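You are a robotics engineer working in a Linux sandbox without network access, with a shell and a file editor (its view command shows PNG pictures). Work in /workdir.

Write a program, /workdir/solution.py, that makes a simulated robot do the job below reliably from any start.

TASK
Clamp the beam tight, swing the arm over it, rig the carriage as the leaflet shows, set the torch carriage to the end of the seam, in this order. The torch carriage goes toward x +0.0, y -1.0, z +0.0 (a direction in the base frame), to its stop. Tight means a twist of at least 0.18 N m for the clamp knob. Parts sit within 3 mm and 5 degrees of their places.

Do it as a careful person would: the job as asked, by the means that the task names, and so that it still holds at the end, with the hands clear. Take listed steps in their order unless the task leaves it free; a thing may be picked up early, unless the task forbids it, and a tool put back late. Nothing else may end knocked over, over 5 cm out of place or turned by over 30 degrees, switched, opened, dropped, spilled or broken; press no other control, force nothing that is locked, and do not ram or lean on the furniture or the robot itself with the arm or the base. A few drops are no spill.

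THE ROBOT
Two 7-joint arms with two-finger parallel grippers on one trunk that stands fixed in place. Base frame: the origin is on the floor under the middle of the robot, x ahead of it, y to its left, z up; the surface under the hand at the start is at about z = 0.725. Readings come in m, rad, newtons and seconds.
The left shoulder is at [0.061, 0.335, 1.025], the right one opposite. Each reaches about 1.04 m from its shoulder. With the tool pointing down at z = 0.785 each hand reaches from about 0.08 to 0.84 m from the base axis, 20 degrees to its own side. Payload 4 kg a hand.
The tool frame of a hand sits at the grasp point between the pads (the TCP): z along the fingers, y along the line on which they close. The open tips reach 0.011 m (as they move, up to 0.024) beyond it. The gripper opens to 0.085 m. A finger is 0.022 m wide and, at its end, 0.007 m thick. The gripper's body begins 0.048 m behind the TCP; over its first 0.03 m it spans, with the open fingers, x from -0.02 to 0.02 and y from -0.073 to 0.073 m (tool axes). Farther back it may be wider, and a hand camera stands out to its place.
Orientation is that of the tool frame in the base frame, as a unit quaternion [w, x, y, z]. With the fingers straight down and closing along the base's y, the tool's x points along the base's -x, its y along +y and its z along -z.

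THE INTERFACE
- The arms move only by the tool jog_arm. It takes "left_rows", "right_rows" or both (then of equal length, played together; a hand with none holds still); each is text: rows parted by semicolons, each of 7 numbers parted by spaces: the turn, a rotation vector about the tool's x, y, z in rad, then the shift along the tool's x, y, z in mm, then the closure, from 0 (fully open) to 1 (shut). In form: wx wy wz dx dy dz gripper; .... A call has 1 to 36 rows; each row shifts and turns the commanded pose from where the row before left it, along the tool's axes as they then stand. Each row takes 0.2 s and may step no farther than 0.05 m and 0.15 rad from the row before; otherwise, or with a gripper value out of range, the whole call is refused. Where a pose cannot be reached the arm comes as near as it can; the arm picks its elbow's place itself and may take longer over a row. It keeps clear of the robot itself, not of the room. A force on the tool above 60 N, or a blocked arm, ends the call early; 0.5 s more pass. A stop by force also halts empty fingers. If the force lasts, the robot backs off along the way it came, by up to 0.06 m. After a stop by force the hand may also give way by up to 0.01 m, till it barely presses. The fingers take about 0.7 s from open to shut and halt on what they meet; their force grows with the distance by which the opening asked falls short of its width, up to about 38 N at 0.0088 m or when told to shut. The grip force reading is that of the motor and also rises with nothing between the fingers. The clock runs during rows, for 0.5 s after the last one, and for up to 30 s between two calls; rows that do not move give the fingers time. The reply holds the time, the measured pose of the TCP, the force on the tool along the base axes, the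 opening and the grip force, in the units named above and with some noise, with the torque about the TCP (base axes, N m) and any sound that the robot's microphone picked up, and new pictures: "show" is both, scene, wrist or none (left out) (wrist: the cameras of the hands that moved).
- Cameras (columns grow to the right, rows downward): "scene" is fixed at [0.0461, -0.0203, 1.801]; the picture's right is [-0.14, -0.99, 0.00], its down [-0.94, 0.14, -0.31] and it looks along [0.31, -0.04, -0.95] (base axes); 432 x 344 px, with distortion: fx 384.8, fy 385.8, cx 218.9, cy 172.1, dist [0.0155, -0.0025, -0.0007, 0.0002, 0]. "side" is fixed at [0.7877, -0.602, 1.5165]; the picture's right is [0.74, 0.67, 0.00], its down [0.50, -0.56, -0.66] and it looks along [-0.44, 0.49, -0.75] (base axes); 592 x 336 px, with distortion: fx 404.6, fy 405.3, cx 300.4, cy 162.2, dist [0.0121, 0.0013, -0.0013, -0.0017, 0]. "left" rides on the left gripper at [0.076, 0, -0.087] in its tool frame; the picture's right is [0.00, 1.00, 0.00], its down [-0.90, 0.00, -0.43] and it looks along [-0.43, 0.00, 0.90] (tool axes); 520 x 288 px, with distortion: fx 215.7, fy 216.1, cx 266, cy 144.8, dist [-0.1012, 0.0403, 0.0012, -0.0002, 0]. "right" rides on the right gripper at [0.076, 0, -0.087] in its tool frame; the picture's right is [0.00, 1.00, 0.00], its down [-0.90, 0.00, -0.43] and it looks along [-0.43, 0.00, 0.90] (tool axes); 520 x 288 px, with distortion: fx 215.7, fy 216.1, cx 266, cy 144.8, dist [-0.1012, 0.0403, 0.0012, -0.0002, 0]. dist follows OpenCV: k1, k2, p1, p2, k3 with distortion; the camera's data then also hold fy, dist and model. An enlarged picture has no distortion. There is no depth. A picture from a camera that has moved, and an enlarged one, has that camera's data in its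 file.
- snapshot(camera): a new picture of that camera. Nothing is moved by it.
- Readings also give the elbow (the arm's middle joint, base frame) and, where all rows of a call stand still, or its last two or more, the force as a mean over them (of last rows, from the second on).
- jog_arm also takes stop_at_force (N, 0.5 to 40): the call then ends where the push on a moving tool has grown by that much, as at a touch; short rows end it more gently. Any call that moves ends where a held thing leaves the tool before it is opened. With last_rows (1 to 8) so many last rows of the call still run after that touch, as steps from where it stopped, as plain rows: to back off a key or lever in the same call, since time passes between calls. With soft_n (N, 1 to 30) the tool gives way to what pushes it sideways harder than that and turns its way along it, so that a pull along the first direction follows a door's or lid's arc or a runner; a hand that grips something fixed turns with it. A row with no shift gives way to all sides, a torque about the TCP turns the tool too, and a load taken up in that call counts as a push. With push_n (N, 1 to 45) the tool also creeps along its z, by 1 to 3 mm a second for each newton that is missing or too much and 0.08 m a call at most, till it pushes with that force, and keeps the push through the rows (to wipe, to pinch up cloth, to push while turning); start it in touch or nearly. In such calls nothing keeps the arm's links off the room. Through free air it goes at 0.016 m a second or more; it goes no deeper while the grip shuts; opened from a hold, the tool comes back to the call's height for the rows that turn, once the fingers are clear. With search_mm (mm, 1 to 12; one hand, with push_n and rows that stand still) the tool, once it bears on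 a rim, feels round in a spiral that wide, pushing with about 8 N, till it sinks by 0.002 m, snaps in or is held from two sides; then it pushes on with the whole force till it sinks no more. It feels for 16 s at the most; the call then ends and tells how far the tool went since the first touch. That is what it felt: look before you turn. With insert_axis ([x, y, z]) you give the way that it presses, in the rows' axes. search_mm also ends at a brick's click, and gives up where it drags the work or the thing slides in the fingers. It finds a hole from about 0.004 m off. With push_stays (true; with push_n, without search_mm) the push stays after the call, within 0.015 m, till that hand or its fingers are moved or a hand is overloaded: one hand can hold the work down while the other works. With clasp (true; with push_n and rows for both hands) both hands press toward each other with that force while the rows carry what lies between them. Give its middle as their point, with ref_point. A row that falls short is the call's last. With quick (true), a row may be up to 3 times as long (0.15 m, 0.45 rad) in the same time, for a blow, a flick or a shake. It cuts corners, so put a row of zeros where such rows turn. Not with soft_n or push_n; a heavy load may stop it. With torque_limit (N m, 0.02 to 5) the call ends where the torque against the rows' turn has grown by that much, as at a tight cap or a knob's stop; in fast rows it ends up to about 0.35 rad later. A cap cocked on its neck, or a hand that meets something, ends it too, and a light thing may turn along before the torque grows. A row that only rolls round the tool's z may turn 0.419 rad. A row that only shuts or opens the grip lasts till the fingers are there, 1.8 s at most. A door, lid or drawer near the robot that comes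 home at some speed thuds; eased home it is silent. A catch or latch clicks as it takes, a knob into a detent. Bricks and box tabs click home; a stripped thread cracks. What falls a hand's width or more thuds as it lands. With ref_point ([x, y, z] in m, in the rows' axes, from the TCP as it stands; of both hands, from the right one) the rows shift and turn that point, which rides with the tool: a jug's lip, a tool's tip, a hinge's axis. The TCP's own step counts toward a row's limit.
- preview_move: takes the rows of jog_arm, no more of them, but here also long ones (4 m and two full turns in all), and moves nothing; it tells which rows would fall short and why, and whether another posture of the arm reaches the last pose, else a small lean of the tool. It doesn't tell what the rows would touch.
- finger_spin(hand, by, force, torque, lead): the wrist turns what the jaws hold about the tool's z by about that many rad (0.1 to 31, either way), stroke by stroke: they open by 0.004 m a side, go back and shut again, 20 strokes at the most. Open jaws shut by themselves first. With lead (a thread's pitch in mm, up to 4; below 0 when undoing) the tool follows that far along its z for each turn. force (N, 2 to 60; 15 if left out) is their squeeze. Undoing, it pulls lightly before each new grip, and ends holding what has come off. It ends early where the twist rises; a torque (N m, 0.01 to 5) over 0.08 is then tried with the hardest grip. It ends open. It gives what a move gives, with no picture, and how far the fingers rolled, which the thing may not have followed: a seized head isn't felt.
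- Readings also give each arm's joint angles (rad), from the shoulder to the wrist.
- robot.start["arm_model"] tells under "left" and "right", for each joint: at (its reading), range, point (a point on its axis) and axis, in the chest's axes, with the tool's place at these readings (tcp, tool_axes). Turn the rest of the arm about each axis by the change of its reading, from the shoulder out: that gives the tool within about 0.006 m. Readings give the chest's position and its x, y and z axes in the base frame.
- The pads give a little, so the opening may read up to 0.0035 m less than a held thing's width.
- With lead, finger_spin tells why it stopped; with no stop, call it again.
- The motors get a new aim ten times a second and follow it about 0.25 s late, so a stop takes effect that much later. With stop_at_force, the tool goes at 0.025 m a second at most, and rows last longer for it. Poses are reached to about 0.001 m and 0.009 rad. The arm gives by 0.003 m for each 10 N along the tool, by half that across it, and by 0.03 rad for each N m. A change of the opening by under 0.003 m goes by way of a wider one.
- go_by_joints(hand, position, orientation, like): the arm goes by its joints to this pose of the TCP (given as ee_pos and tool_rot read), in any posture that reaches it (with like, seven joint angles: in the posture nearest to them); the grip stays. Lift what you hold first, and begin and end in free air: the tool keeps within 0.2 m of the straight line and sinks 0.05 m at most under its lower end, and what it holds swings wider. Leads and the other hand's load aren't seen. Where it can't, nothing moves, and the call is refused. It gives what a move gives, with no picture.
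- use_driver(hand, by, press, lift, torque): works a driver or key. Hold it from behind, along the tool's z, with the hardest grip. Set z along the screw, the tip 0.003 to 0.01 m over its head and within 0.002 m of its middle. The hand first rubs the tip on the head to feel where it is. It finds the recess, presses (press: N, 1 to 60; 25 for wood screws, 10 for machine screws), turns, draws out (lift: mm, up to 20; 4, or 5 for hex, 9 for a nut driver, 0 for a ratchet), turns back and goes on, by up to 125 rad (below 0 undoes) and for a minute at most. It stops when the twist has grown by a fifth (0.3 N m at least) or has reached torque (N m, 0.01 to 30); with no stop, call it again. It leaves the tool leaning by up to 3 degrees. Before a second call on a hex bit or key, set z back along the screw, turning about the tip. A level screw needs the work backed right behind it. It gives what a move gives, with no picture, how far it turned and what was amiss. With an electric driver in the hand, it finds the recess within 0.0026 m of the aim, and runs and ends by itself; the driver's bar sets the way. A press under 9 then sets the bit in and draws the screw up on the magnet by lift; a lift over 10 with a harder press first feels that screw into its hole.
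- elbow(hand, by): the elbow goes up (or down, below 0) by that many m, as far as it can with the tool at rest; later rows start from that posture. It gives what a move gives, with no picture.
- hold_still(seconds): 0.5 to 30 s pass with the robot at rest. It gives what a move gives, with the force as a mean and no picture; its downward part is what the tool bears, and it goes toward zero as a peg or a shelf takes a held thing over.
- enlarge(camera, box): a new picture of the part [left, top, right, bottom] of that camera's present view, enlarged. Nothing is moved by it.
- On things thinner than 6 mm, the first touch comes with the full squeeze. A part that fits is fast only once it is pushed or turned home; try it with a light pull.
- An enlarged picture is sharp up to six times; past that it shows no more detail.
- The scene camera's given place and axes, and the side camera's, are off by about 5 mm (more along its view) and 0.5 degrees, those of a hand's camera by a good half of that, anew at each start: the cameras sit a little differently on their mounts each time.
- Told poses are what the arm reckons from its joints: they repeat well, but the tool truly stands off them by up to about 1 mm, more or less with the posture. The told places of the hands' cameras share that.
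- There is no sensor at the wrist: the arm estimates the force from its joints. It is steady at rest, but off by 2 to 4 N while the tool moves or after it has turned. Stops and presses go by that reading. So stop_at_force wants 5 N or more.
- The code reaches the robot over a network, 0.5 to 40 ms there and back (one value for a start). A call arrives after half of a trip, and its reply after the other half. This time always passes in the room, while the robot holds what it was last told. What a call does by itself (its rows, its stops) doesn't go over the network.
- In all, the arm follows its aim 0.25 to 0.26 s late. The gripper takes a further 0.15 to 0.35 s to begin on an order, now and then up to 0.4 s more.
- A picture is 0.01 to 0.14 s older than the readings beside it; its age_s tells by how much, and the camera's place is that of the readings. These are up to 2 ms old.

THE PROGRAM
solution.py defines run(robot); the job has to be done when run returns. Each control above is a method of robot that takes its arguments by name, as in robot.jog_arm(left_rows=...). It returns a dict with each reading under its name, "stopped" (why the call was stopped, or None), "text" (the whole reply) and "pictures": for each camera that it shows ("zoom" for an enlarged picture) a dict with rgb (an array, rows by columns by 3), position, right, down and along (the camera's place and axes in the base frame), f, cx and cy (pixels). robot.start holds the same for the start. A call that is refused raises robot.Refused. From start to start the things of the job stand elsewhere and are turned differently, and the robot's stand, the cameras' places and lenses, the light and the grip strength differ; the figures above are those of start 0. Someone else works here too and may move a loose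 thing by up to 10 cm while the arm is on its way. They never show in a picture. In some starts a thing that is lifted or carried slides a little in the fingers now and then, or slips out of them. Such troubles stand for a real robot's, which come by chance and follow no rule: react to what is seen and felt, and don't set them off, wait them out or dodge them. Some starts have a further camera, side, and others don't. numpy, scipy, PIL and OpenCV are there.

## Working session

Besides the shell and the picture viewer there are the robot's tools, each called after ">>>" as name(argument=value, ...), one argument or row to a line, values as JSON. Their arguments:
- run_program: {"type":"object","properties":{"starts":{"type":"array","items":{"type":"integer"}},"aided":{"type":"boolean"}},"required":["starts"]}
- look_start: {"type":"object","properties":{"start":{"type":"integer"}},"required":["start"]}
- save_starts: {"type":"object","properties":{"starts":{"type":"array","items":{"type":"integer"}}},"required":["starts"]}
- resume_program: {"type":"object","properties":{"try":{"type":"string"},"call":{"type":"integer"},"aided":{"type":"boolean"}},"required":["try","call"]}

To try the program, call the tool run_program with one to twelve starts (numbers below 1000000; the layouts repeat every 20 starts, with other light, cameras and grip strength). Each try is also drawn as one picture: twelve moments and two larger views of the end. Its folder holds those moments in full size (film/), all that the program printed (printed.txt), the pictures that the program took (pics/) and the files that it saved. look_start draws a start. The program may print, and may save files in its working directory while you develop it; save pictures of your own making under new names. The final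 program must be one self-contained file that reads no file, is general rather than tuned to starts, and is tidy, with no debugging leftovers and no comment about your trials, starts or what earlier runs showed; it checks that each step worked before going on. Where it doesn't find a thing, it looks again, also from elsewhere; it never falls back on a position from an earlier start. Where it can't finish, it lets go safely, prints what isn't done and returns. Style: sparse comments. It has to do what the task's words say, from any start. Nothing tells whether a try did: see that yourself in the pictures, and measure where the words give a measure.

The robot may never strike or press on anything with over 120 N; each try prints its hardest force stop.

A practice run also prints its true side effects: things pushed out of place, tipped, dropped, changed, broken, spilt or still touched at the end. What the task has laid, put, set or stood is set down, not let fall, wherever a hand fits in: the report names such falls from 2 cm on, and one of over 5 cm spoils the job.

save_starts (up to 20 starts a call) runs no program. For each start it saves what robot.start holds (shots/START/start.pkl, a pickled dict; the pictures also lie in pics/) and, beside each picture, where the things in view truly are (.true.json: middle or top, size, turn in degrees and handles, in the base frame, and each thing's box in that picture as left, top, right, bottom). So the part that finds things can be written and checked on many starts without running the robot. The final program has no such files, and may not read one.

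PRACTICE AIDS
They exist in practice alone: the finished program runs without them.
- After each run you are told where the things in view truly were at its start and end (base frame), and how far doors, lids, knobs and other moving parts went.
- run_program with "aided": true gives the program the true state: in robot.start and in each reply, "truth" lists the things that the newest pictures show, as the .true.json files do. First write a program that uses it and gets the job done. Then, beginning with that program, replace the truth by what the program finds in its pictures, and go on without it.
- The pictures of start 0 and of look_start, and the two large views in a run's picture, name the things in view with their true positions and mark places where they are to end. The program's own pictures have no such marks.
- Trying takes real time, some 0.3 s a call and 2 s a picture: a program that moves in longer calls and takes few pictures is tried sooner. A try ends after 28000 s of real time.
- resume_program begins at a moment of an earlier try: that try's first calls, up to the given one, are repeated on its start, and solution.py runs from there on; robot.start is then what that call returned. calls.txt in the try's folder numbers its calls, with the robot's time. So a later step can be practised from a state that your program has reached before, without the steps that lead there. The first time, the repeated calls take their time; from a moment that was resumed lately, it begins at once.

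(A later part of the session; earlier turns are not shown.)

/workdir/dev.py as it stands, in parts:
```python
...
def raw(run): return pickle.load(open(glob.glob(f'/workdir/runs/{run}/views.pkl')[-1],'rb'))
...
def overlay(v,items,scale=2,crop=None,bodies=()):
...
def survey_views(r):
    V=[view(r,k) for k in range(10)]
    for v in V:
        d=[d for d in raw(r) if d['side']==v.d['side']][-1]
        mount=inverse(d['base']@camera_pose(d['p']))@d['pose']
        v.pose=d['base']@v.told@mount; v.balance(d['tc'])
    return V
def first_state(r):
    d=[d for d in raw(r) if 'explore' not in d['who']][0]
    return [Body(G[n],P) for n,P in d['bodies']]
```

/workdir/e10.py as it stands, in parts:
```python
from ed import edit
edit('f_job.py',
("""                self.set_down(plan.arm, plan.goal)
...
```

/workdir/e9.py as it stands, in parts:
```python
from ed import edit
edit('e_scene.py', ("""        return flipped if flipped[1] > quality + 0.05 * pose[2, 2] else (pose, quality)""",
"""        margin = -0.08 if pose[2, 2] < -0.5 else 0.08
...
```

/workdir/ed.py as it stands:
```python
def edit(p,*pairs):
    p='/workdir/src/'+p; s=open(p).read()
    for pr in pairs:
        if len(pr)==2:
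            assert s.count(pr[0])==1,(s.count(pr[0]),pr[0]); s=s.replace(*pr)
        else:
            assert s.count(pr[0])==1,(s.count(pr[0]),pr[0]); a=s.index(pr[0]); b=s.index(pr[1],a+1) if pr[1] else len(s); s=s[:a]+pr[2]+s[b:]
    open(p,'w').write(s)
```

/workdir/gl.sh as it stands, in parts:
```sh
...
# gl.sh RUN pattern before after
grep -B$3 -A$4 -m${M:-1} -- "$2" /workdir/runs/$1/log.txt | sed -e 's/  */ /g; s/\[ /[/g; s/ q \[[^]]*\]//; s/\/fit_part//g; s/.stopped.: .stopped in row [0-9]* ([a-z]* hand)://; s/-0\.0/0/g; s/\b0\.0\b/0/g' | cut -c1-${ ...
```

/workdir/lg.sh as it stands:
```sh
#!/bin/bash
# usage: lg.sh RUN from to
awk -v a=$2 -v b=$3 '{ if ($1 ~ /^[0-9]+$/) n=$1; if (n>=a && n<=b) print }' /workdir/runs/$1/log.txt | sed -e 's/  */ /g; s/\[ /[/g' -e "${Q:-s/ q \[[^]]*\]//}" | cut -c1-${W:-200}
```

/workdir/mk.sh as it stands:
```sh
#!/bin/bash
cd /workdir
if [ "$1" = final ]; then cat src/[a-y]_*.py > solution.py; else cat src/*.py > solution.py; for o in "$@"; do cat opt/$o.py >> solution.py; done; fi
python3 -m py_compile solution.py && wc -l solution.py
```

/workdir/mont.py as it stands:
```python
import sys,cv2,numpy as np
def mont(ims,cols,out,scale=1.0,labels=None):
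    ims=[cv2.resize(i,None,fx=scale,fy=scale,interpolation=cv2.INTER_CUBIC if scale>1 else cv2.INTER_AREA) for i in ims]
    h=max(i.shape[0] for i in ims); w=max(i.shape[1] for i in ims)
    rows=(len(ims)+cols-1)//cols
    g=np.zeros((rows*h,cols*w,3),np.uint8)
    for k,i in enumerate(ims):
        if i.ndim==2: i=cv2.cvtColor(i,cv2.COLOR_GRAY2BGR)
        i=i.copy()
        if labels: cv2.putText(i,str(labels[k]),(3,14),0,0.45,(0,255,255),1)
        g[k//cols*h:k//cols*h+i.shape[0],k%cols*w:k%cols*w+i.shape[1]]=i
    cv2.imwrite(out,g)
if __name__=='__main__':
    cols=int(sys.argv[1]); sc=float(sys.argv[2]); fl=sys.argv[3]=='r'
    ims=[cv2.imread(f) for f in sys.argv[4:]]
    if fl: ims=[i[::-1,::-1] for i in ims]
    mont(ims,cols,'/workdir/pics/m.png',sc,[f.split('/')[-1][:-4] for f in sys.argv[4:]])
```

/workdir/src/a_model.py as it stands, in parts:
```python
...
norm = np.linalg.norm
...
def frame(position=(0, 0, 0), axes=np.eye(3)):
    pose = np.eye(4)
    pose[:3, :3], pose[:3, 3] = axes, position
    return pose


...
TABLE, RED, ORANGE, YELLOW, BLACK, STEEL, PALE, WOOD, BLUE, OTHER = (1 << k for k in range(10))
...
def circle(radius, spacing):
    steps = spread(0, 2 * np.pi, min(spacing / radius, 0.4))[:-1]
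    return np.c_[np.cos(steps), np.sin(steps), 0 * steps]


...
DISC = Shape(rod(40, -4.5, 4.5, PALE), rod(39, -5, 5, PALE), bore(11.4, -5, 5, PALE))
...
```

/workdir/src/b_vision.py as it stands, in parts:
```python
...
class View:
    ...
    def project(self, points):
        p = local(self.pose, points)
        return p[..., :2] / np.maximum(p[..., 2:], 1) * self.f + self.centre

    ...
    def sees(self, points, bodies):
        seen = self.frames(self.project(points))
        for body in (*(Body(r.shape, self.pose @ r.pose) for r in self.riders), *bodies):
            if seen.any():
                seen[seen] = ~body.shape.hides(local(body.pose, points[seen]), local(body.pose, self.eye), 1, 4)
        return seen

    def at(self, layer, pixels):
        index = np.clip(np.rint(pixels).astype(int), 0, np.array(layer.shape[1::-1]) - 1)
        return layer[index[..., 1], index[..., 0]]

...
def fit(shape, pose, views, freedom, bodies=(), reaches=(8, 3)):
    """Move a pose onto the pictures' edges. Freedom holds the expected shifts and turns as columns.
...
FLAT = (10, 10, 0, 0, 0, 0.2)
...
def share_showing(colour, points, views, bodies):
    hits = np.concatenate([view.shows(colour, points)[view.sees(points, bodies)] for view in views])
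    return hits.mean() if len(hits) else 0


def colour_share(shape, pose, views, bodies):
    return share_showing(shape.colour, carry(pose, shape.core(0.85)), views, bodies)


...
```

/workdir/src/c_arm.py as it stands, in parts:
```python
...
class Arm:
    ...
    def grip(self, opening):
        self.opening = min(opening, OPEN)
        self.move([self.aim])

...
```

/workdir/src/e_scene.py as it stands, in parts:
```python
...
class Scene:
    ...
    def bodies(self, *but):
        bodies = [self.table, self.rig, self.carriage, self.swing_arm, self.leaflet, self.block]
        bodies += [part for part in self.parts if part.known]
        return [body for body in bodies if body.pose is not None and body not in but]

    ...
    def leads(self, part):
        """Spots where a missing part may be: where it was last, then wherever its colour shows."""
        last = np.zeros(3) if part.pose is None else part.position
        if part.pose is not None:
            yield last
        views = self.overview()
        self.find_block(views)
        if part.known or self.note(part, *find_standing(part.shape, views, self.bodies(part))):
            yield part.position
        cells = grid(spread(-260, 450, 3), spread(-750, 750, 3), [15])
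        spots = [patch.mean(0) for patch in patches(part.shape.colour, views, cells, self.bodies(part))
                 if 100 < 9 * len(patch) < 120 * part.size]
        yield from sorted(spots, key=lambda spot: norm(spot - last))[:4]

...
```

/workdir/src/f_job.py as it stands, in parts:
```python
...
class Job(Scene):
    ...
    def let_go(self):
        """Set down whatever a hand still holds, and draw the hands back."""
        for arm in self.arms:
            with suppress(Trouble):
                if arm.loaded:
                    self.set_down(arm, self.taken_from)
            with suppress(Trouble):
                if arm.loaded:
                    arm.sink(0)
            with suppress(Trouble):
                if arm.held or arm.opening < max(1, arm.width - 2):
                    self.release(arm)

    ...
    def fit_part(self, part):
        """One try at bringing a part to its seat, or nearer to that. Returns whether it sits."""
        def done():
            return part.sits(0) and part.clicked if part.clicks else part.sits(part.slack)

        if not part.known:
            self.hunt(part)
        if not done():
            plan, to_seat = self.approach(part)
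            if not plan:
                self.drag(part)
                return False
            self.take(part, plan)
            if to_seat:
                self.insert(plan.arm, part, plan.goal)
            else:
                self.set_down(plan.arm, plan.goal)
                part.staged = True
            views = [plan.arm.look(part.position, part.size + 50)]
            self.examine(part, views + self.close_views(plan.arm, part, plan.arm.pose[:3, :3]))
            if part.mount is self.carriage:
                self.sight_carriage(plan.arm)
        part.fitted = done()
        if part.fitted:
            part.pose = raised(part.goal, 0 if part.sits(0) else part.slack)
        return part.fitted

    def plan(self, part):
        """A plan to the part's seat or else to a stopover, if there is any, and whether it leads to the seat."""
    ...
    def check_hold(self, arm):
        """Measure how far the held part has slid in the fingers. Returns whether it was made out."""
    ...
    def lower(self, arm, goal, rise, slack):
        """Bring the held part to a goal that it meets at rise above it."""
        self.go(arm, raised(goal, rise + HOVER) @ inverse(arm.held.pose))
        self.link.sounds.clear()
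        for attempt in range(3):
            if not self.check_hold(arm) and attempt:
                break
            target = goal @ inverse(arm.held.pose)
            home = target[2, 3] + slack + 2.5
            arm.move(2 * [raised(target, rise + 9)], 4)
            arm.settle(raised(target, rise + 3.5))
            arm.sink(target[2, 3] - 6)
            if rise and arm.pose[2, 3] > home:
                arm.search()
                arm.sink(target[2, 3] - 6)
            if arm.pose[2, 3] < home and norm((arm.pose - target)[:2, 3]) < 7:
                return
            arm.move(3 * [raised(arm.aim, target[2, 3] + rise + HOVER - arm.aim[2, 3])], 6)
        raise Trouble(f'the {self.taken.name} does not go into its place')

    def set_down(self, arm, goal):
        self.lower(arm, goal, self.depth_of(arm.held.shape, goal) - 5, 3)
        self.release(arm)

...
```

```bash
cd /workdir && cat > e11.py <<'E'
from ed import edit
edit('f_job.py',
("""            with suppress(Trouble):
                if arm.loaded:
                    self.set_down(arm, self.taken_from)
""","""            with suppress(Trouble):
                if arm.loaded:
                    arm.grip(0)
            with suppress(Trouble):
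                if arm.loaded:
                    self.set_down(arm, self.taken_from)
"""),
("""                self.set_down(plan.arm, plan.goal)
                part.staged = True
""","""                self.set_down(plan.arm, plan.goal)
"""),
("""            if not self.check_hold(arm) and attempt:
""","""            if not self.check_hold(arm) and (attempt or not self.taken.staged):
"""),
("""    def set_down(self, arm, goal):
""","""    def set_down(self, arm, goal):
        self.taken.staged = True
"""))
edit('e_scene.py',
('''        last = np.zeros(3) if part.pose is None else part.position
''','''        def doubt(spot):
            on_table = share_showing(TABLE | ORANGE, spot + 60 * circle(1, 0.2), views, self.bodies(part))
            return norm(spot - last) - 1500 * on_table

        last = np.zeros(3) if part.pose is None else part.position
'''),
("sorted(spots, key=lambda spot: norm(spot - last))[:4]","sorted(spots, key=doubt)[:4]"))
E
python3 e11.py && ./mk.sh && for r in 020_start130 020_start136 020_start137 023_start209 023_start215 023_start216 025_start219 025_start222 027_start240; do grep -A60 'left the tool' runs/$r/log.txt | awk '/stopped in row.*left the tool/{print} /NOTE hunt/{print}' | sed -e 's/  */ /g; s/\[ /[/g; s/ e\[.* w/ w/; s/ q \[.*//; s/-0\.0/0/g; s/\b0\.0\b/0/g; s/ x[-0-9.]* d.*//; s/\/fit_part//' | tr '\n' ' ' | cut -c1-330; echo; done
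```

```text
1731 solution.py
 163 216.0 r travel/go/insert [58.5 -339.1 44.0] y146 l0 w0.0 ## 163 TROUBLE stopped in row 12 (right hand): the held thing left the tool; the commanded pose is now the measured one NOTE hunt clamp strap q0.91 True [100.5 -391.1 6.0] z[0 0 57.3] 

 467 962.6 r travel/go/insert [83.4 -29.7 123.1] y-110 l0 w0.0 ## 467 TROUBLE stopped in row 28 (right hand): the held thing left the tool; the commanded pose is now the measured one NOTE hunt push handle q0.64 True [241.7 7.2 12.0] z[-12.8 55.8 0] 

 518 1021.9 r travel/go/insert [-20.8 38.8 263.6] y-166 l0 w0.0 ## 518 TROUBLE stopped in row 26 (right hand): the held thing left the tool; the commanded pose is now the measured one NOTE hunt torch q0.54 True [-4.7 -3.6 120.0] z[0 0 57.3] 

 543 1116.9 r take [121.1 -280.5 181.9] y-169 l0 w0.0 NOTE hunt torch q0.62 True [120.7 -280.1 113.4] z[0 0 57.3] 

 126 164.5 l travel/go/lower [-136.9 11.6 109.0] y93 l0 w0.0 NOTE hunt beam q0.64 True [-154.9 13.2 12.5] z[0 0 57.3] 

 506 1012.5 r travel/go/lower [127.7 -240.4 230.1] y-177 l0 w0.0 NOTE hunt torch q0.58 True [154.4 -299.1 113.2] z[0 0 57.3] 

 202 258.5 l travel/go/lower [-28.0 322.2 44.0] y-115 l0 w0.0 NOTE hunt clamp strap q0.87 True [-16.1 364.0 6.0] z[0 0 57.3]  238 306.4 l travel/go/lower [-40.6 282.7 53.2] y-134 l0 w0.0 NOTE hunt clamp strap q0.87 True [-32.7 330.2 6.0] z[0 0 57.3] 

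 531 1020.3 r travel/go/lower [-4.0 33.7 255.2] y-142 l7 w0.0 NOTE hunt torch q0.61 True [26.2 -14.3 120.0] z[0 0 57.3] 

 510 1010.2 r take [69.7 -316.4 190.4] y-179 l0 w0.0 NOTE hunt torch q0.65 True [69.1 -317.4 114.1] z[0 0 57.3] 
```

>>> run_program(
  starts=[238,244,245,246,247,248,249,250,251,252,253,254],
)

```text
start 238: the program ran to its end; ended at 1164 s after 605 calls; force stops 0; side effects: none; picture: runs/028_start238/film.png
truly, at the start (base frame, m): short tacked beam middle [0.351, 0.101, 0.737], turned 94.0 degrees; clamp strap middle [0.521, 0.5, 0.731], turned 109.0 degrees; clamp strap middle [0.487, -0.179, 0.731], turned 172.0 degrees; brake disc middle [0.381, 0.527, 0.73], turned -89.0 degrees; mini wire spool middle [0.583, 0.652, 0.738], turned -116.0 degrees; clamp knob middle [0.453, 0.442, 0.733], turned -70.0 degrees; clamp knob middle [0.4, -0.14, 0.733], turned 110.0 degrees; machine torch middle [0.666, -0.11, 0.798], turned -118.0 degrees; push handle middle [0.635, -0.168, 0.835], turned -118.0 degrees; spool cap middle [0.698, 0.319, 0.733], turned 133.0 degrees; torch carriage middle [0.561, 0.275, 0.767], slid to 0.0 (shut 0.0, open 0.22); swing arm middle [0.561, 0.215, 0.861], turned to 0.0 degrees (shut 0.0, open 90.0); torch block middle [0.652, -0.137, 0.771], turned -118.0 degrees
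truly, at the end (base frame, m): short tacked beam middle [0.451, 0.151, 0.759], turned 90.0 degrees; clamp strap middle [0.421, 0.311, 0.778], turned 90.0 degrees; clamp strap middle [0.42, -0.009, 0.778], turned 90.0 degrees; brake disc middle [0.561, 0.1, 0.782], turned -55.0 degrees; mini wire spool middle [0.561, 0.1, 0.8], turned -70.0 degrees; clamp knob middle [0.42, 0.31, 0.792], turned -99.0 degrees; clamp knob middle [0.42, -0.01, 0.792], turned 83.0 degrees; machine torch middle [0.451, 0.04, 0.85], turned -120.0 degrees; push handle middle [0.561, -0.004, 0.795], turned 0.0 degrees; spool cap middle [0.561, 0.1, 0.821], turned -170.0 degrees; torch carriage middle [0.561, 0.055, 0.767], slid to 0.22 (shut 0.0, open 0.22)
truly, parts that move: torch carriage slides from 0 (shut) to 220 (open) mm: 0 at the start, 0 to 220 on the way, 220 at the end; swing arm turns from 0 (shut) to 90 (open) degrees: 0 at the start, 0 to 90 on the way, 90 at the end
t=1164 real=853 cpu=64 by_joints | by_joints | slid clamp knob 7 s0.74 | search torch

start 244: the program ran to its end; ended at 1112 s after 540 calls; force stops 0; side effects: none; picture: runs/028_start244/film.png
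truly, at the start (base frame, m): short tacked beam middle [0.29, 0.253, 0.737], turned -100.0 degrees; clamp strap middle [0.427, 0.455, 0.731], turned 3.0 degrees; clamp strap middle [0.314, -0.169, 0.731], turned -148.0 degrees; brake disc middle [0.529, 0.56, 0.73], turned 106.0 degrees; mini wire spool middle [0.588, 0.213, 0.738], turned 166.0 degrees; clamp knob middle [0.364, 0.615, 0.733], turned -4.0 degrees; clamp knob middle [0.379, -0.139, 0.733], turned -10.0 degrees; machine torch middle [0.488, -0.181, 0.798], turned -92.0 degrees; push handle middle [0.486, -0.246, 0.835], turned -92.0 degrees; spool cap middle [0.543, 0.451, 0.733], turned -85.0 degrees; torch carriage middle [0.511, 0.275, 0.767], slid to 0.0 (shut 0.0, open 0.22); swing arm middle [0.511, 0.215, 0.861], turned to 0.0 degrees (shut 0.0, open 90.0); torch block middle [0.487, -0.211, 0.771], turned -92.0 degrees; seam rig leaflet middle [0.786, 0.211, 0.858], turned -81.0 degrees
truly, at the end (base frame, m): short tacked beam middle [0.401, 0.151, 0.759], turned -90.0 degrees; clamp strap middle [0.369, 0.31, 0.778], turned -90.0 degrees; clamp strap middle [0.37, -0.01, 0.778], turned -90.0 degrees; brake disc middle [0.511, 0.1, 0.782], turned 144.0 degrees; mini wire spool middle [0.511, 0.1, 0.8], turned -118.0 degrees; clamp knob middle [0.37, 0.31, 0.792], turned -29.0 degrees; clamp knob middle [0.37, -0.01, 0.792], turned -44.0 degrees; machine torch middle [0.401, 0.04, 0.85], turned -85.0 degrees; push handle middle [0.511, -0.004, 0.795], turned 44.0 degrees; spool cap middle [0.511, 0.1, 0.821], turned -45.0 degrees; torch carriage middle [0.511, 0.055, 0.767], slid to 0.22 (shut 0.0, open 0.22)
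truly, parts that move: torch carriage slides from 0 (shut) to 220 (open) mm: 0 at the start, 0 to 220 on the way, 220 at the end; swing arm turns from 0 (shut) to 90 (open) degrees: 0 at the start, 0 to 90 on the way, 90 at the end
t=1112 real=813 cpu=64 by_joints | by_joints | by_joints | by_joints

start 245: the program ran to its end; ended at 2142 s after 1018 calls; force stops 0; side effects: none; picture: runs/028_start245/film.png
truly, at the start (base frame, m): short tacked beam middle [0.396, -0.11, 0.737], turned -92.0 degrees; clamp strap middle [0.507, 0.28, 0.731], turned 155.0 degrees; clamp strap middle [0.777, -0.509, 0.731], turned -126.0 degrees; brake disc middle [0.531, 0.148, 0.73], turned 150.0 degrees; mini wire spool middle [0.786, 0.133, 0.738], turned 37.0 degrees; clamp knob middle [0.711, 0.205, 0.733], turned 100.0 degrees; clamp knob middle [0.673, -0.11, 0.733], turned -75.0 degrees; machine torch middle [0.508, -0.472, 0.798], turned -116.0 degrees; push handle middle [0.479, -0.53, 0.835], turned -116.0 degrees; spool cap middle [0.707, 0.076, 0.733], turned 73.0 degrees; torch carriage middle [0.611, -0.025, 0.767], slid to 0.0 (shut 0.0, open 0.22); torch block middle [0.494, -0.498, 0.771], turned -116.0 degrees; swing arm middle [0.611, -0.085, 0.861], turned to 0.0 degrees (shut 0.0, open 90.0)
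truly, at the end (base frame, m): short tacked beam middle [0.502, -0.15, 0.759], turned -90.0 degrees; clamp strap middle [0.47, 0.01, 0.778], turned 90.0 degrees; clamp strap middle [0.47, -0.309, 0.778], turned -90.0 degrees; brake disc middle [0.531, 0.148, 0.73], turned 150.0 degrees; mini wire spool middle [0.786, 0.133, 0.738], turned 37.0 degrees; clamp knob middle [0.47, 0.01, 0.792], turned 66.0 degrees; clamp knob middle [0.47, -0.31, 0.792], turned -102.0 degrees; machine torch middle [0.508, -0.472, 0.798], turned -116.0 degrees; push handle middle [0.479, -0.53, 0.835], turned -116.0 degrees; spool cap middle [0.707, 0.076, 0.733], turned 73.0 degrees; torch carriage middle [0.611, -0.025, 0.767], slid to -0.0 (shut 0.0, open 0.22); torch block middle [0.494, -0.498, 0.771], turned -116.0 degrees
truly, parts that move: torch carriage slides from 0 (shut) to 220 (open) mm: 0 at the start, 0 to 0 on the way, -0 at the end; swing arm turns from 0 (shut) to 90 (open) degrees: 0 at the start, 0 to 90 on the way, 90 at the end
Stopped because there is no way to get at the brake disc. Not done: fit the brake disc; fit the wire spool; fit the spool cap; fit the push handle; fit the torch; run the carriage to the end of the seam.
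t=2142 real=3399 cpu=2107 341 TROUBLE there is no way to get at the brake disc | 367 TROUBLE there is no way to get at the brake disc | 393 TROUBLE there is no way to get at the brake disc | 544 TROUBLE there is no way to get at the brake disc | 570 TROUBLE there is no way to get at the brake disc | by_joints | 668 TROUBLE there is no way to get at the brake disc | 694 TROUBLE there is no way to get at the brake disc | 720

start 246: the program ran to its end; ended at 1078 s after 553 calls; force stops 0; side effects: none; picture: runs/028_start246/film.png
truly, at the start (base frame, m): short tacked beam middle [0.341, -0.016, 0.737], turned -89.0 degrees; clamp strap middle [0.425, 0.291, 0.731], turned 82.0 degrees; clamp strap middle [0.358, -0.291, 0.731], turned 26.0 degrees; brake disc middle [0.466, 0.426, 0.73], turned -80.0 degrees; mini wire spool middle [0.662, 0.349, 0.738], turned 42.0 degrees; clamp knob middle [0.405, 0.355, 0.733], turned -42.0 degrees; clamp knob middle [0.414, -0.366, 0.733], turned 152.0 degrees; machine torch middle [0.495, -0.279, 0.798], turned -82.0 degrees; push handle middle [0.504, -0.344, 0.835], turned -82.0 degrees; spool cap middle [0.59, 0.294, 0.733], turned 19.0 degrees; torch carriage middle [0.561, 0.125, 0.767], slid to 0.0 (shut 0.0, open 0.22); swing arm middle [0.561, 0.065, 0.861], turned to 0.0 degrees (shut 0.0, open 90.0); torch block middle [0.499, -0.309, 0.771], turned -82.0 degrees
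truly, at the end (base frame, m): short tacked beam middle [0.451, 0.0, 0.759], turned -90.0 degrees; clamp strap middle [0.42, 0.16, 0.778], turned 90.0 degrees; clamp strap middle [0.419, -0.159, 0.778], turned 90.0 degrees; brake disc middle [0.561, -0.05, 0.782], turned -30.0 degrees; mini wire spool middle [0.561, -0.05, 0.8], turned 112.0 degrees; clamp knob middle [0.42, 0.16, 0.792], turned -69.0 degrees; clamp knob middle [0.42, -0.16, 0.792], turned 125.0 degrees; machine torch middle [0.451, -0.11, 0.85], turned -75.0 degrees; push handle middle [0.561, -0.153, 0.795], turned 0.0 degrees; spool cap middle [0.561, -0.05, 0.821], turned -38.0 degrees; torch carriage middle [0.561, -0.095, 0.767], slid to 0.22 (shut 0.0, open 0.22); torch block middle [0.499, -0.309, 0.771], turned -82.0 degrees
truly, parts that move: torch carriage slides from 0 (shut) to 220 (open) mm: 0 at the start, 0 to 220 on the way, 220 at the end; swing arm turns from 0 (shut) to 90 (open) degrees: 0 at the start, 0 to 90 on the way, 90 at the end
t=1078 real=824 cpu=63 by_joints

start 247: the program ran to its end; ended at 1118 s after 545 calls; force stops 0; side effects: none; picture: runs/028_start247/film.png
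truly, at the start (base frame, m): short tacked beam middle [0.228, -0.03, 0.737], turned -82.0 degrees; clamp strap middle [0.456, 0.303, 0.731], turned -82.0 degrees; clamp strap middle [0.591, -0.138, 0.731], turned -135.0 degrees; brake disc middle [0.386, 0.395, 0.73], turned 66.0 degrees; mini wire spool middle [0.553, 0.269, 0.738], turned -112.0 degrees; clamp knob middle [0.345, 0.248, 0.733], turned 166.0 degrees; clamp knob middle [0.594, -0.364, 0.733], turned 159.0 degrees; machine torch middle [0.42, -0.383, 0.798], turned -113.0 degrees; push handle middle [0.394, -0.443, 0.835], turned -113.0 degrees; spool cap middle [0.508, 0.412, 0.733], turned 172.0 degrees; torch carriage middle [0.461, 0.075, 0.767], slid to 0.0 (shut 0.0, open 0.22); swing arm middle [0.461, 0.015, 0.861], turned to 0.0 degrees (shut 0.0, open 90.0); torch block middle [0.408, -0.41, 0.771], turned -113.0 degrees; seam rig leaflet middle [0.76, -0.005, 0.858], turned -94.0 degrees
truly, at the end (base frame, m): short tacked beam middle [0.351, -0.05, 0.759], turned -90.0 degrees; clamp strap middle [0.319, 0.11, 0.778], turned -91.0 degrees; clamp strap middle [0.319, -0.211, 0.778], turned -93.0 degrees; brake disc middle [0.462, -0.1, 0.782], turned 119.0 degrees; mini wire spool middle [0.462, -0.1, 0.8], turned 163.0 degrees; clamp knob middle [0.32, 0.11, 0.792], turned 136.0 degrees; clamp knob middle [0.32, -0.21, 0.792], turned 131.0 degrees; machine torch middle [0.351, -0.16, 0.85], turned -104.0 degrees; push handle middle [0.461, -0.203, 0.796], turned 0.0 degrees; spool cap middle [0.461, -0.1, 0.821], turned 101.0 degrees; torch carriage middle [0.461, -0.145, 0.767], slid to 0.22 (shut 0.0, open 0.22); torch block middle [0.408, -0.41, 0.771], turned -113.0 degrees
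truly, parts that move: torch carriage slides from 0 (shut) to 220 (open) mm: 0 at the start, 0 to 220 on the way, 220 at the end; swing arm turns from 0 (shut) to 90 (open) degrees: 0 at the start, 0 to 90 on the way, 90 at the end
t=1118 real=805 cpu=58

start 248: the program ran to its end; ended at 1150 s after 562 calls; force stops 0; side effects: none; picture: runs/028_start248/film.png
truly, at the start (base frame, m): short tacked beam middle [0.44, -0.018, 0.737], turned -92.0 degrees; clamp strap middle [0.657, 0.279, 0.731], turned -57.0 degrees; clamp strap middle [0.771, -0.421, 0.731], turned -32.0 degrees; brake disc middle [0.55, 0.4, 0.73], turned 45.0 degrees; mini wire spool middle [0.452, 0.411, 0.738], turned -78.0 degrees; clamp knob middle [0.575, 0.275, 0.733], turned -118.0 degrees; clamp knob middle [0.747, -0.167, 0.733], turned -21.0 degrees; machine torch middle [0.769, -0.235, 0.798], turned -91.0 degrees; push handle middle [0.768, -0.3, 0.835], turned -91.0 degrees; spool cap middle [0.717, 0.38, 0.733], turned -161.0 degrees; torch carriage middle [0.661, 0.125, 0.767], slid to 0.0 (shut 0.0, open 0.22); swing arm middle [0.661, 0.065, 0.861], turned to 0.0 degrees (shut 0.0, open 90.0); torch block middle [0.768, -0.265, 0.771], turned -91.0 degrees; seam rig leaflet middle [0.877, 0.101, 0.858], turned -100.0 degrees
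truly, at the end (base frame, m): short tacked beam middle [0.551, 0.0, 0.759], turned -90.0 degrees; clamp strap middle [0.52, 0.16, 0.778], turned -90.0 degrees; clamp strap middle [0.52, -0.159, 0.778], turned -90.0 degrees; brake disc middle [0.661, -0.05, 0.782], turned 93.0 degrees; mini wire spool middle [0.661, -0.05, 0.8], turned -17.0 degrees; clamp knob middle [0.52, 0.16, 0.792], turned -147.0 degrees; clamp knob middle [0.52, -0.16, 0.792], turned -59.0 degrees; machine torch middle [0.551, -0.11, 0.85], turned -75.0 degrees; push handle middle [0.661, -0.154, 0.795], turned -13.0 degrees; spool cap middle [0.661, -0.05, 0.821], turned 134.0 degrees; torch carriage middle [0.661, -0.095, 0.767], slid to 0.22 (shut 0.0, open 0.22)
truly, parts that move: torch carriage slides from 0 (shut) to 220 (open) mm: 0 at the start, 0 to 220 on the way, 220 at the end; swing arm turns from 0 (shut) to 90 (open) degrees: 0 at the start, 0 to 90 on the way, 90 at the end
t=1150 real=909 cpu=72 search clamp knob

start 249: the program ran to its end; ended at 1183 s after 607 calls; force stops 0; side effects: none; picture: runs/028_start249/film.png
truly, at the start (base frame, m): short tacked beam middle [0.565, 0.115, 0.737], turned 99.0 degrees; clamp strap middle [0.246, 0.446, 0.731], turned 37.0 degrees; clamp strap middle [0.341, -0.394, 0.731], turned -82.0 degrees; brake disc middle [0.339, 0.393, 0.73], turned 114.0 degrees; mini wire spool middle [0.532, 0.351, 0.738], turned -8.0 degrees; clamp knob middle [0.378, 0.321, 0.733], turned 14.0 degrees; clamp knob middle [0.221, 0.086, 0.733], turned -155.0 degrees; machine torch middle [0.521, -0.281, 0.798], turned -65.0 degrees; push handle middle [0.548, -0.34, 0.835], turned -65.0 degrees; spool cap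 middle [0.322, 0.304, 0.733], turned -175.0 degrees; torch carriage middle [0.461, 0.125, 0.767], slid to 0.0 (shut 0.0, open 0.22); swing arm middle [0.461, 0.065, 0.861], turned to 0.0 degrees (shut 0.0, open 90.0); torch block middle [0.533, -0.308, 0.771], turned -65.0 degrees; seam rig leaflet middle [0.745, 0.057, 0.858], turned -84.0 degrees
truly, at the end (base frame, m): short tacked beam middle [0.351, 0.0, 0.759], turned 90.0 degrees; clamp strap middle [0.319, 0.159, 0.778], turned 90.0 degrees; clamp strap middle [0.32, -0.16, 0.778], turned -90.0 degrees; brake disc middle [0.461, -0.05, 0.782], turned 160.0 degrees; mini wire spool middle [0.462, -0.05, 0.8], turned 61.0 degrees; clamp knob middle [0.32, 0.16, 0.792], turned -12.0 degrees; clamp knob middle [0.32, -0.16, 0.792], turned -178.0 degrees; machine torch middle [0.351, -0.11, 0.85], turned -60.0 degrees; push handle middle [0.461, -0.154, 0.795], turned 32.0 degrees; spool cap middle [0.461, -0.05, 0.821], turned -119.0 degrees; torch carriage middle [0.461, -0.095, 0.767], slid to 0.22 (shut 0.0, open 0.22); torch block middle [0.533, -0.308, 0.771], turned -65.0 degrees
truly, parts that move: torch carriage slides from 0 (shut) to 220 (open) mm: 0 at the start, 0 to 220 on the way, 220 at the end; swing arm turns from 0 (shut) to 90 (open) degrees: 0 at the start, 0 to 90 on the way, 90 at the end
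t=1184 real=912 cpu=76 by_joints

start 250: the program ran to its end; ended at 1155 s after 583 calls; force stops 0; side effects: none; picture: runs/028_start250/film.png
truly, at the start (base frame, m): short tacked beam middle [0.337, 0.001, 0.737], turned -90.0 degrees; clamp strap middle [0.582, 0.319, 0.731], turned -163.0 degrees; clamp strap middle [0.645, -0.452, 0.731], turned -146.0 degrees; brake disc middle [0.439, 0.442, 0.73], turned 73.0 degrees; mini wire spool middle [0.541, 0.487, 0.738], turned -21.0 degrees; clamp knob middle [0.397, 0.284, 0.733], turned 174.0 degrees; clamp knob middle [0.648, -0.098, 0.733], turned 176.0 degrees; machine torch middle [0.435, -0.322, 0.798], turned -97.0 degrees; push handle middle [0.427, -0.386, 0.835], turned -97.0 degrees; spool cap middle [0.327, 0.378, 0.733], turned 32.0 degrees; torch carriage middle [0.561, 0.125, 0.767], slid to 0.0 (shut 0.0, open 0.22); swing arm middle [0.561, 0.065, 0.861], turned to 0.0 degrees (shut 0.0, open 90.0); torch block middle [0.431, -0.351, 0.771], turned -97.0 degrees; seam rig leaflet middle [0.847, 0.123, 0.858], turned -97.0 degrees
truly, at the end (base frame, m): short tacked beam middle [0.451, 0.0, 0.759], turned -90.0 degrees; clamp strap middle [0.42, 0.159, 0.778], turned -93.0 degrees; clamp strap middle [0.42, -0.159, 0.778], turned -90.0 degrees; brake disc middle [0.561, -0.049, 0.782], turned 121.0 degrees; mini wire spool middle [0.562, -0.05, 0.8], turned 35.0 degrees; clamp knob middle [0.42, 0.16, 0.792], turned 134.0 degrees; clamp knob middle [0.42, -0.16, 0.792], turned 159.0 degrees; machine torch middle [0.451, -0.11, 0.85], turned -90.0 degrees; push handle middle [0.561, -0.154, 0.796], turned 0.0 degrees; spool cap middle [0.561, -0.05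, 0.821], turned 66.0 degrees; torch carriage middle [0.561, -0.095, 0.767], slid to 0.22 (shut 0.0, open 0.22); torch block middle [0.431, -0.351, 0.771], turned -97.0 degrees
truly, parts that move: torch carriage slides from 0 (shut) to 220 (open) mm: 0 at the start, 0 to 220 on the way, 220 at the end; swing arm turns from 0 (shut) to 90 (open) degrees: 0 at the start, 0 to 90 on the way, 90 at the end
t=1154 real=861 cpu=70 194 TROUBLE the fingers did not close on the clamp strap | search push handle

start 251: the program ran to its end; ended at 1120 s after 563 calls; force stops 0; side effects: none; picture: runs/028_start251/film.png
truly, at the start (base frame, m): short tacked beam middle [0.294, 0.134, 0.737], turned -91.0 degrees; clamp strap middle [0.345, 0.507, 0.731], turned -155.0 degrees; clamp strap middle [0.384, -0.272, 0.731], turned 168.0 degrees; brake disc middle [0.436, 0.325, 0.73], turned 25.0 degrees; mini wire spool middle [0.597, 0.457, 0.738], turned -95.0 degrees; clamp knob middle [0.556, 0.37, 0.733], turned 112.0 degrees; clamp knob middle [0.585, 0.051, 0.733], turned -76.0 degrees; machine torch middle [0.534, -0.279, 0.798], turned -91.0 degrees; push handle middle [0.533, -0.344, 0.835], turned -91.0 degrees; spool cap middle [0.408, 0.456, 0.733], turned 171.0 degrees; torch carriage middle [0.511, 0.175, 0.767], slid to 0.0 (shut 0.0, open 0.22); swing arm middle [0.511, 0.115, 0.861], turned to 0.0 degrees (shut 0.0, open 90.0); torch block middle [0.533, -0.309, 0.771], turned -91.0 degrees; seam rig leaflet middle [0.752, -0.037, 0.858], turned -98.0 degrees
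truly, at the end (base frame, m): short tacked beam middle [0.401, 0.05, 0.759], turned -90.0 degrees; clamp strap middle [0.37, 0.211, 0.778], turned 90.0 degrees; clamp strap middle [0.37, -0.11, 0.778], turned 90.0 degrees; brake disc middle [0.511, 0.0, 0.782], turned 85.0 degrees; mini wire spool middle [0.512, 0.0, 0.8], turned -41.0 degrees; clamp knob middle [0.37, 0.21, 0.792], turned 82.0 degrees; clamp knob middle [0.37, -0.11, 0.792], turned -103.0 degrees; machine torch middle [0.401, -0.06, 0.85], turned -90.0 degrees; push handle middle [0.511, -0.104, 0.795], turned 0.0 degrees; spool cap middle [0.511, 0.0, 0.821], turned -148.0 degrees; torch carriage middle [0.511, -0.045, 0.767], slid to 0.22 (shut 0.0, open 0.22); torch block middle [0.533, -0.309, 0.771], turned -91.0 degrees
truly, parts that move: torch carriage slides from 0 (shut) to 220 (open) mm: 0 at the start, 0 to 220 on the way, 220 at the end; swing arm turns from 0 (shut) to 90 (open) degrees: 0 at the start, 0 to 90 on the way, 90 at the end
t=1120 real=859 cpu=67

start 252: the program ran to its end; ended at 1074 s after 534 calls; force stops 0; side effects: none; picture: runs/028_start252/film.png
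truly, at the start (base frame, m): short tacked beam middle [0.328, -0.051, 0.737], turned 99.0 degrees; clamp strap middle [0.719, 0.354, 0.731], turned -84.0 degrees; clamp strap middle [0.345, -0.411, 0.731], turned -11.0 degrees; brake disc middle [0.48, 0.42, 0.73], turned 127.0 degrees; mini wire spool middle [0.648, 0.25, 0.738], turned -166.0 degrees; clamp knob middle [0.543, 0.332, 0.733], turned 147.0 degrees; clamp knob middle [0.518, -0.472, 0.733], turned -113.0 degrees; machine torch middle [0.582, -0.299, 0.798], turned -122.0 degrees; push handle middle [0.548, -0.354, 0.835], turned -122.0 degrees; spool cap middle [0.645, 0.367, 0.733], turned -9.0 degrees; torch carriage middle [0.561, 0.125, 0.767], slid to 0.0 (shut 0.0, open 0.22); swing arm middle [0.561, 0.065, 0.861], turned to 0.0 degrees (shut 0.0, open 90.0); torch block middle [0.566, -0.324, 0.771], turned -122.0 degrees
truly, at the end (base frame, m): short tacked beam middle [0.451, 0.001, 0.759], turned 90.0 degrees; clamp strap middle [0.419, 0.16, 0.778], turned -90.0 degrees; clamp strap middle [0.419, -0.16, 0.778], turned 90.0 degrees; brake disc middle [0.561, -0.05, 0.782], turned 179.0 degrees; mini wire spool middle [0.561, -0.05, 0.8], turned -90.0 degrees; clamp knob middle [0.42, 0.16, 0.792], turned 115.0 degrees; clamp knob middle [0.42, -0.16, 0.792], turned -136.0 degrees; machine torch middle [0.451, -0.11, 0.85], turned -120.0 degrees; push handle middle [0.561, -0.154, 0.795], turned -31.0 degrees; spool cap middle [0.561, -0.05, 0.821], turned -74.0 degrees; torch carriage middle [0.561, -0.095, 0.767], slid to 0.22 (shut 0.0, open 0.22); torch block middle [0.566, -0.324, 0.771], turned -122.0 degrees
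truly, parts that move: torch carriage slides from 0 (shut) to 220 (open) mm: 0 at the start, 0 to 220 on the way, 220 at the end; swing arm turns from 0 (shut) to 90 (open) degrees: 0 at the start, 0 to 90 on the way, 90 at the end
t=1074 real=830 cpu=67

start 253: the program ran to its end; ended at 1152 s after 581 calls; force stops 0; side effects: none; picture: runs/028_start253/film.png
truly, at the start (base frame, m): short tacked beam middle [0.247, -0.016, 0.737], turned -93.0 degrees; clamp strap middle [0.558, 0.272, 0.731], turned 80.0 degrees; clamp strap middle [0.315, -0.4, 0.731], turned -96.0 degrees; brake disc middle [0.277, 0.367, 0.73], turned 156.0 degrees; mini wire spool middle [0.383, 0.46, 0.738], turned 114.0 degrees; clamp knob middle [0.492, 0.367, 0.733], turned 94.0 degrees; clamp knob middle [0.54, -0.142, 0.733], turned 45.0 degrees; machine torch middle [0.437, -0.328, 0.798], turned -98.0 degrees; push handle middle [0.428, -0.392, 0.835], turned -98.0 degrees; spool cap middle [0.462, 0.266, 0.733], turned 115.0 degrees; torch carriage middle [0.461, 0.125, 0.767], slid to 0.0 (shut 0.0, open 0.22); swing arm middle [0.461, 0.065, 0.861], turned to 0.0 degrees (shut 0.0, open 90.0); torch block middle [0.433, -0.358, 0.771], turned -98.0 degrees; seam rig leaflet middle [0.735, -0.005, 0.858], turned -94.0 degrees
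truly, at the end (base frame, m): short tacked beam middle [0.351, 0.0, 0.759], turned -90.0 degrees; clamp strap middle [0.32, 0.16, 0.778], turned 90.0 degrees; clamp strap middle [0.32, -0.159, 0.778], turned -90.0 degrees; brake disc middle [0.461, -0.049, 0.782], turned -172.0 degrees; mini wire spool middle [0.461, -0.05, 0.8], turned 171.0 degrees; clamp knob middle [0.32, 0.16, 0.792], turned 72.0 degrees; clamp knob middle [0.32, -0.16, 0.792], turned 15.0 degrees; machine torch middle [0.351, -0.11, 0.85], turned -90.0 degrees; push handle middle [0.461, -0.154, 0.795], turned 0.0 degrees; spool cap middle [0.461, -0.05, 0.821], turned 116.0 degrees; torch carriage middle [0.461, -0.095, 0.767], slid to 0.22 (shut 0.0, open 0.22); torch block middle [0.432, -0.358, 0.771], turned -98.0 degrees
truly, parts that move: torch carriage slides from 0 (shut) to 220 (open) mm: 0 at the start, 0 to 220 on the way, 220 at the end; swing arm turns from 0 (shut) to 90 (open) degrees: 0 at the start, 0 to 90 on the way, 90 at the end
t=1152 real=896 cpu=67 by_joints | 358 TROUBLE the fingers did not close on the brake disc | by_joints

start 254: the program ran to its end; ended at 1094 s after 554 calls; force stops 0; side effects: none; picture: runs/028_start254/film.png
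truly, at the start (base frame, m): short tacked beam middle [0.344, -0.005, 0.737], turned -84.0 degrees; clamp strap middle [0.53, 0.439, 0.731], turned -105.0 degrees; clamp strap middle [0.654, -0.181, 0.731], turned 43.0 degrees; brake disc middle [0.694, 0.267, 0.73], turned 168.0 degrees; mini wire spool middle [0.668, 0.099, 0.738], turned 94.0 degrees; clamp knob middle [0.373, 0.453, 0.733], turned 10.0 degrees; clamp knob middle [0.439, -0.272, 0.733], turned -119.0 degrees; machine torch middle [0.532, -0.323, 0.798], turned -95.0 degrees; push handle middle [0.526, -0.388, 0.835], turned -95.0 degrees; spool cap middle [0.437, 0.29, 0.733], turned 133.0 degrees; torch carriage middle [0.561, 0.125, 0.767], slid to 0.0 (shut 0.0, open 0.22); swing arm middle [0.561, 0.065, 0.861], turned to 0.0 degrees (shut 0.0, open 90.0); torch block middle [0.529, -0.353, 0.771], turned -95.0 degrees; seam rig leaflet middle [0.817, -0.088, 0.858], turned -92.0 degrees
truly, at the end (base frame, m): short tacked beam middle [0.451, 0.0, 0.759], turned -90.0 degrees; clamp strap middle [0.421, 0.161, 0.778], turned -90.0 degrees; clamp strap middle [0.421, -0.16, 0.778], turned 90.0 degrees; brake disc middle [0.561, -0.05, 0.782], turned -127.0 degrees; mini wire spool middle [0.562, -0.05, 0.8], turned -177.0 degrees; clamp knob middle [0.42, 0.16, 0.792], turned -23.0 degrees; clamp knob middle [0.42, -0.16, 0.792], turned -138.0 degrees; machine torch middle [0.451, -0.11, 0.85], turned -90.0 degrees; push handle middle [0.561, -0.154, 0.796], turned 0.0 degrees; spool cap middle [0.561, -0.05, 0.821], turned 76.0 degrees; torch carriage middle [0.561, -0.095, 0.767], slid to 0.22 (shut 0.0, open 0.22); torch block middle [0.529, -0.353, 0.771], turned -95.0 degrees
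truly, parts that move: torch carriage slides from 0 (shut) to 220 (open) mm: 0 at the start, 0 to 220 on the way, 220 at the end; swing arm turns from 0 (shut) to 90 (open) degrees: 0 at the start, 0 to 90 on the way, 90 at the end
t=1094 real=814 cpu=65
```

```bash
cd /workdir; W=170 ./lg.sh 028_start245 0 395 | grep -e 'NOTE find_t' -e 'NOTE sight' -e 'disc' -e CAL -e 'NOTE refresh' | sed -e 's/\/fit_part//g; s/-0\.0/0/g; s/\b0\.0\b/0/g' | cut -c1-140 | head -30;  W=170 ./lg.sh 025_start225 0 200 | grep -e 'NOTE find_tall'
```

```text
NOTE find_tall_things/explore q0.44 True [247.7 -54.5 0] z[-46.4 -7.2 32.9] x8.8 
CAL left mount [-2.4 0.8 -1.3] [-3.5 2.9 1.9] O [550.6 -149.7 724.9] yaw -1.9 cam [76.3 0 -86.5] off [-0.3 -0.8 0.4] 2s
CAL right mount [-1.2 0.4 2.5] [-4.3 -0.6 -0.1] O [551.9 -148.1 725.6] yaw -1.1 cam [76.4 0.1 -86.8] off [0.8 0.7 0.4] 2s
NOTE find_tall_things/find_things/explore q0.52 True [245.9 -48.4 0] z[-46.4 -7.2 32.9] x8.8 d[-1.7 6.2 0]
NOTE find_things/explore beam q0.60 True [-153.9 39.9 12.5] z[0 0 57.3] x87.9 
NOTE find_things/explore wire spool q0.69 True [236.4 282.8 13.0] z[0 0 57.3] x121.2 
NOTE find_things/explore clamp strap q0.88 True [-42.7 430.0 6.0] z[0 0 57.3] x65.2 
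NOTE find_things/explore clamp strap q0.86 True [227.2 -359.7 6.0] z[0 0 57.3] x144.0 
NOTE find_things/explore brake disc q0.45 True [390.1 -281.3 5.0] z[0 0 57.3] x159.8 
NOTE find_things/explore clamp knob q0.87 True [161.4 354.9 8.5] z[0 0 57.3] x-136.3 
NOTE find_things/explore clamp knob q0.73 True [122.9 39.7 8.5] z[0 0 57.3] x118.5 
NOTE find_things/explore spool cap q0.66 True [157.8 225.8 8.0] z[0 0 57.3] x85.9 
NOTE refresh/approach clamp knob q0.00 False None 
NOTE refresh/approach brake disc q0.40 False [285.7 -203.1 5.0] z[0 0 57.3] x98.7 d[-104.4 78.1 0]
NOTE refresh/approach wire spool q0.00 False None 
NOTE refresh/approach clamp knob q0.00 False None 
NOTE refresh/approach wire spool q0.00 False None 
NOTE sight_swing/swing_over q0.56 True [61.0 110.0 0] z[0 0 57.3] x-0.1 d[0 0 0]
NOTE sight_swing/swing_over q0.70 True [61.0 110.0 0] z[0 0 57.3] x-90.2 d[0 0 0]
## 341 TROUBLE there is no way to get at the brake disc
NOTE hunt brake disc q0.49 True [333.2 -228.6 6.7] z[-6.6 -13.4 55.3] x-169.0 d[-56.9 52.7 1.7]
## 367 TROUBLE there is no way to get at the brake disc
NOTE hunt brake disc q0.42 True [259.8 -31.7 9.5] z[-19.4 1.9 53.9] x96.8 d[-73.5 196.9 2.7]
## 393 TROUBLE there is no way to get at the brake disc
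NOTE find_tall_things/explore q0.58 True [244.2 -47.8 0.0] z[-46.4 -7.3 32.9] x9.0 
NOTE find_tall_things/find_things/explore q0.65 True [245.0 -49.4 0.0] z[-46.4 -7.1 32.9] x8.7 d[0.8 -1.6 0.0]
```

```bash
cd /workdir && cat > t28.py <<'E'
from dev import *
r='028_start245'
V=survey_views(r); B=[b for b in first_state(r) if b.shape is not DISC]
T=frame((531-550.6,148+149.7,5)); F=frame((390.1,-281.3,5))
for P in (T,F):
    p,s=fit(DISC,P,V,FLAT,B,(10,5,3)); print(p[:3,3],s,colour_share(DISC,p,V,B))
ims=[];lab=[]
for P in (T,F):
  for k,v in enumerate(V):
    if v.sees(P[None,:3,3],B)[0]:
        ims.append(overlay(v,[(DISC,P)],3,240)); lab.append(k)
        c=v.at(v.image,v.project(P[:3,3]+13*circle(1,.5)+5*Z)).mean(0); t=v.at(v.image,v.project(P[:3,3]+40*circle(1,.5)-5*Z)).mean(0)
        f=lambda c:np.array([c[1],100*(c[0]-c[1])/(c[0]+c[1]),100*(c[1]-c[2])/(c[1]+c[2])])
        print(k,f(c),f(t))
mont(ims,6,'pics/m.png',1,lab)
E
python3 t28.py
```

```text
[-18.42 297.63   5.  ] 0.36319185848527624 0.002587991718426501
[ 386.58 -279.84    5.  ] 0.4700040031380957 0.9175257731958762
0 [ 1.31  2.34 -0.88] [ 1.06 -0.32  0.04]
1 [ 1.31  2.31 -0.85] [ 0.98 -0.43  0.1 ]
2 [ 1.31  2.33 -0.88] [ 0.95 -0.3   0.01]
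```

View /workdir/pics/m.png

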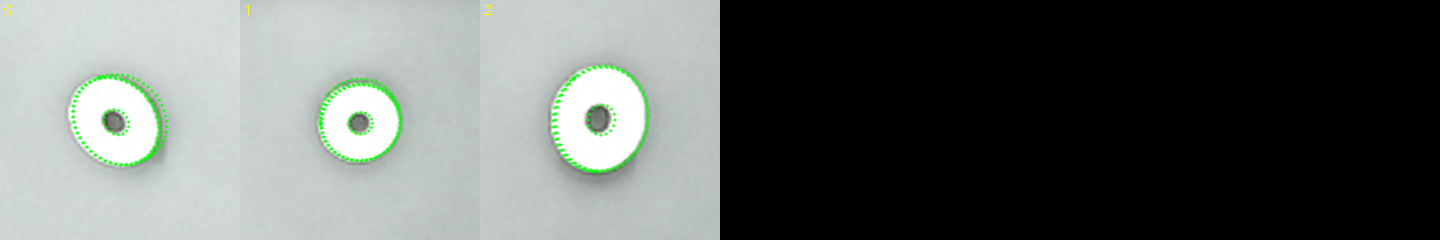

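```bash
cd /workdir && cat > t29.py <<'E'
from dev import *
import re
T=[];Q={}
for r in sorted(glob.glob('runs/02[013578]_*')):
    r=r.split('/')[-1]; R=raw(r)
    for s in ('left','right'):
        tc=[d for d in R if d['side']==s][-1]['tc']; T.append((tc[1],tc[0]/tc[1],tc[2]/tc[1],int(r[9:])))
    for l in open(f'runs/{r}/log.txt'):
        m=re.match(r'NOTE (find_things/explore|find_block/find_tall_things/find_things|find_tall_things/find_things\S*) (.*) q([\d.]+)',l)
        if m: Q.setdefault(m[2] or m[1][:10],[]).append((float(m[3]),r[9:]))
T=np.array(T); print(len(T)); 
for k in range(3):
    o=np.argsort(T[:,k]); print([(round(T[i,k],2).item(),int(T[i,3])) for i in [*o[:4],*o[-6:]]])
for n,q in Q.items(): print(n,sorted(q)[:4])
E
python3 t29.py | tr -d "'"
```

```text
144
[(95.4, 138), (101.46, 142), (105.44, 248), (105.54, 235), (149.45, 208), (155.73, 248), (160.69, 246), (163.62, 237), (172.76, 245), (194.67, 245)]
[(0.85, 220), (0.9, 223), (0.92, 246), (0.92, 213), (1.01, 253), (1.01, 225), (1.02, 211), (1.02, 234), (1.06, 237), (1.13, 250)]
[(0.89, 250), (0.89, 237), (0.91, 226), (0.91, 215), (1.01, 213), (1.01, 238), (1.01, 218), (1.01, 238), (1.01, 218), (1.05, 220)]
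find_tall_ [(0.41, 131), (0.41, 211), (0.42, 240), (0.43, 207)]
find_block [(0.0, 131), (0.15, 238), (0.16, 138), (0.16, 218)]
push handle [(0.4, 136), (0.44, 238), (0.44, 238), (0.45, 138)]
torch [(0.32, 238), (0.33, 254), (0.34, 138), (0.34, 202)]
beam [(0.6, 207), (0.6, 245), (0.62, 208), (0.62, 227)]
wire spool [(0.52, 218), (0.54, 211), (0.55, 136), (0.55, 206)]
clamp strap [(0.77, 202), (0.77, 243), (0.78, 219), (0.78, 219)]
brake disc [(0.45, 245), (0.69, 219), (0.71, 139), (0.71, 219)]
clamp knob [(0.18, 229), (0.18, 249), (0.48, 211), (0.5, 253)]
spool cap [(0.66, 245), (0.68, 220), (0.68, 225), (0.69, 200)]
```

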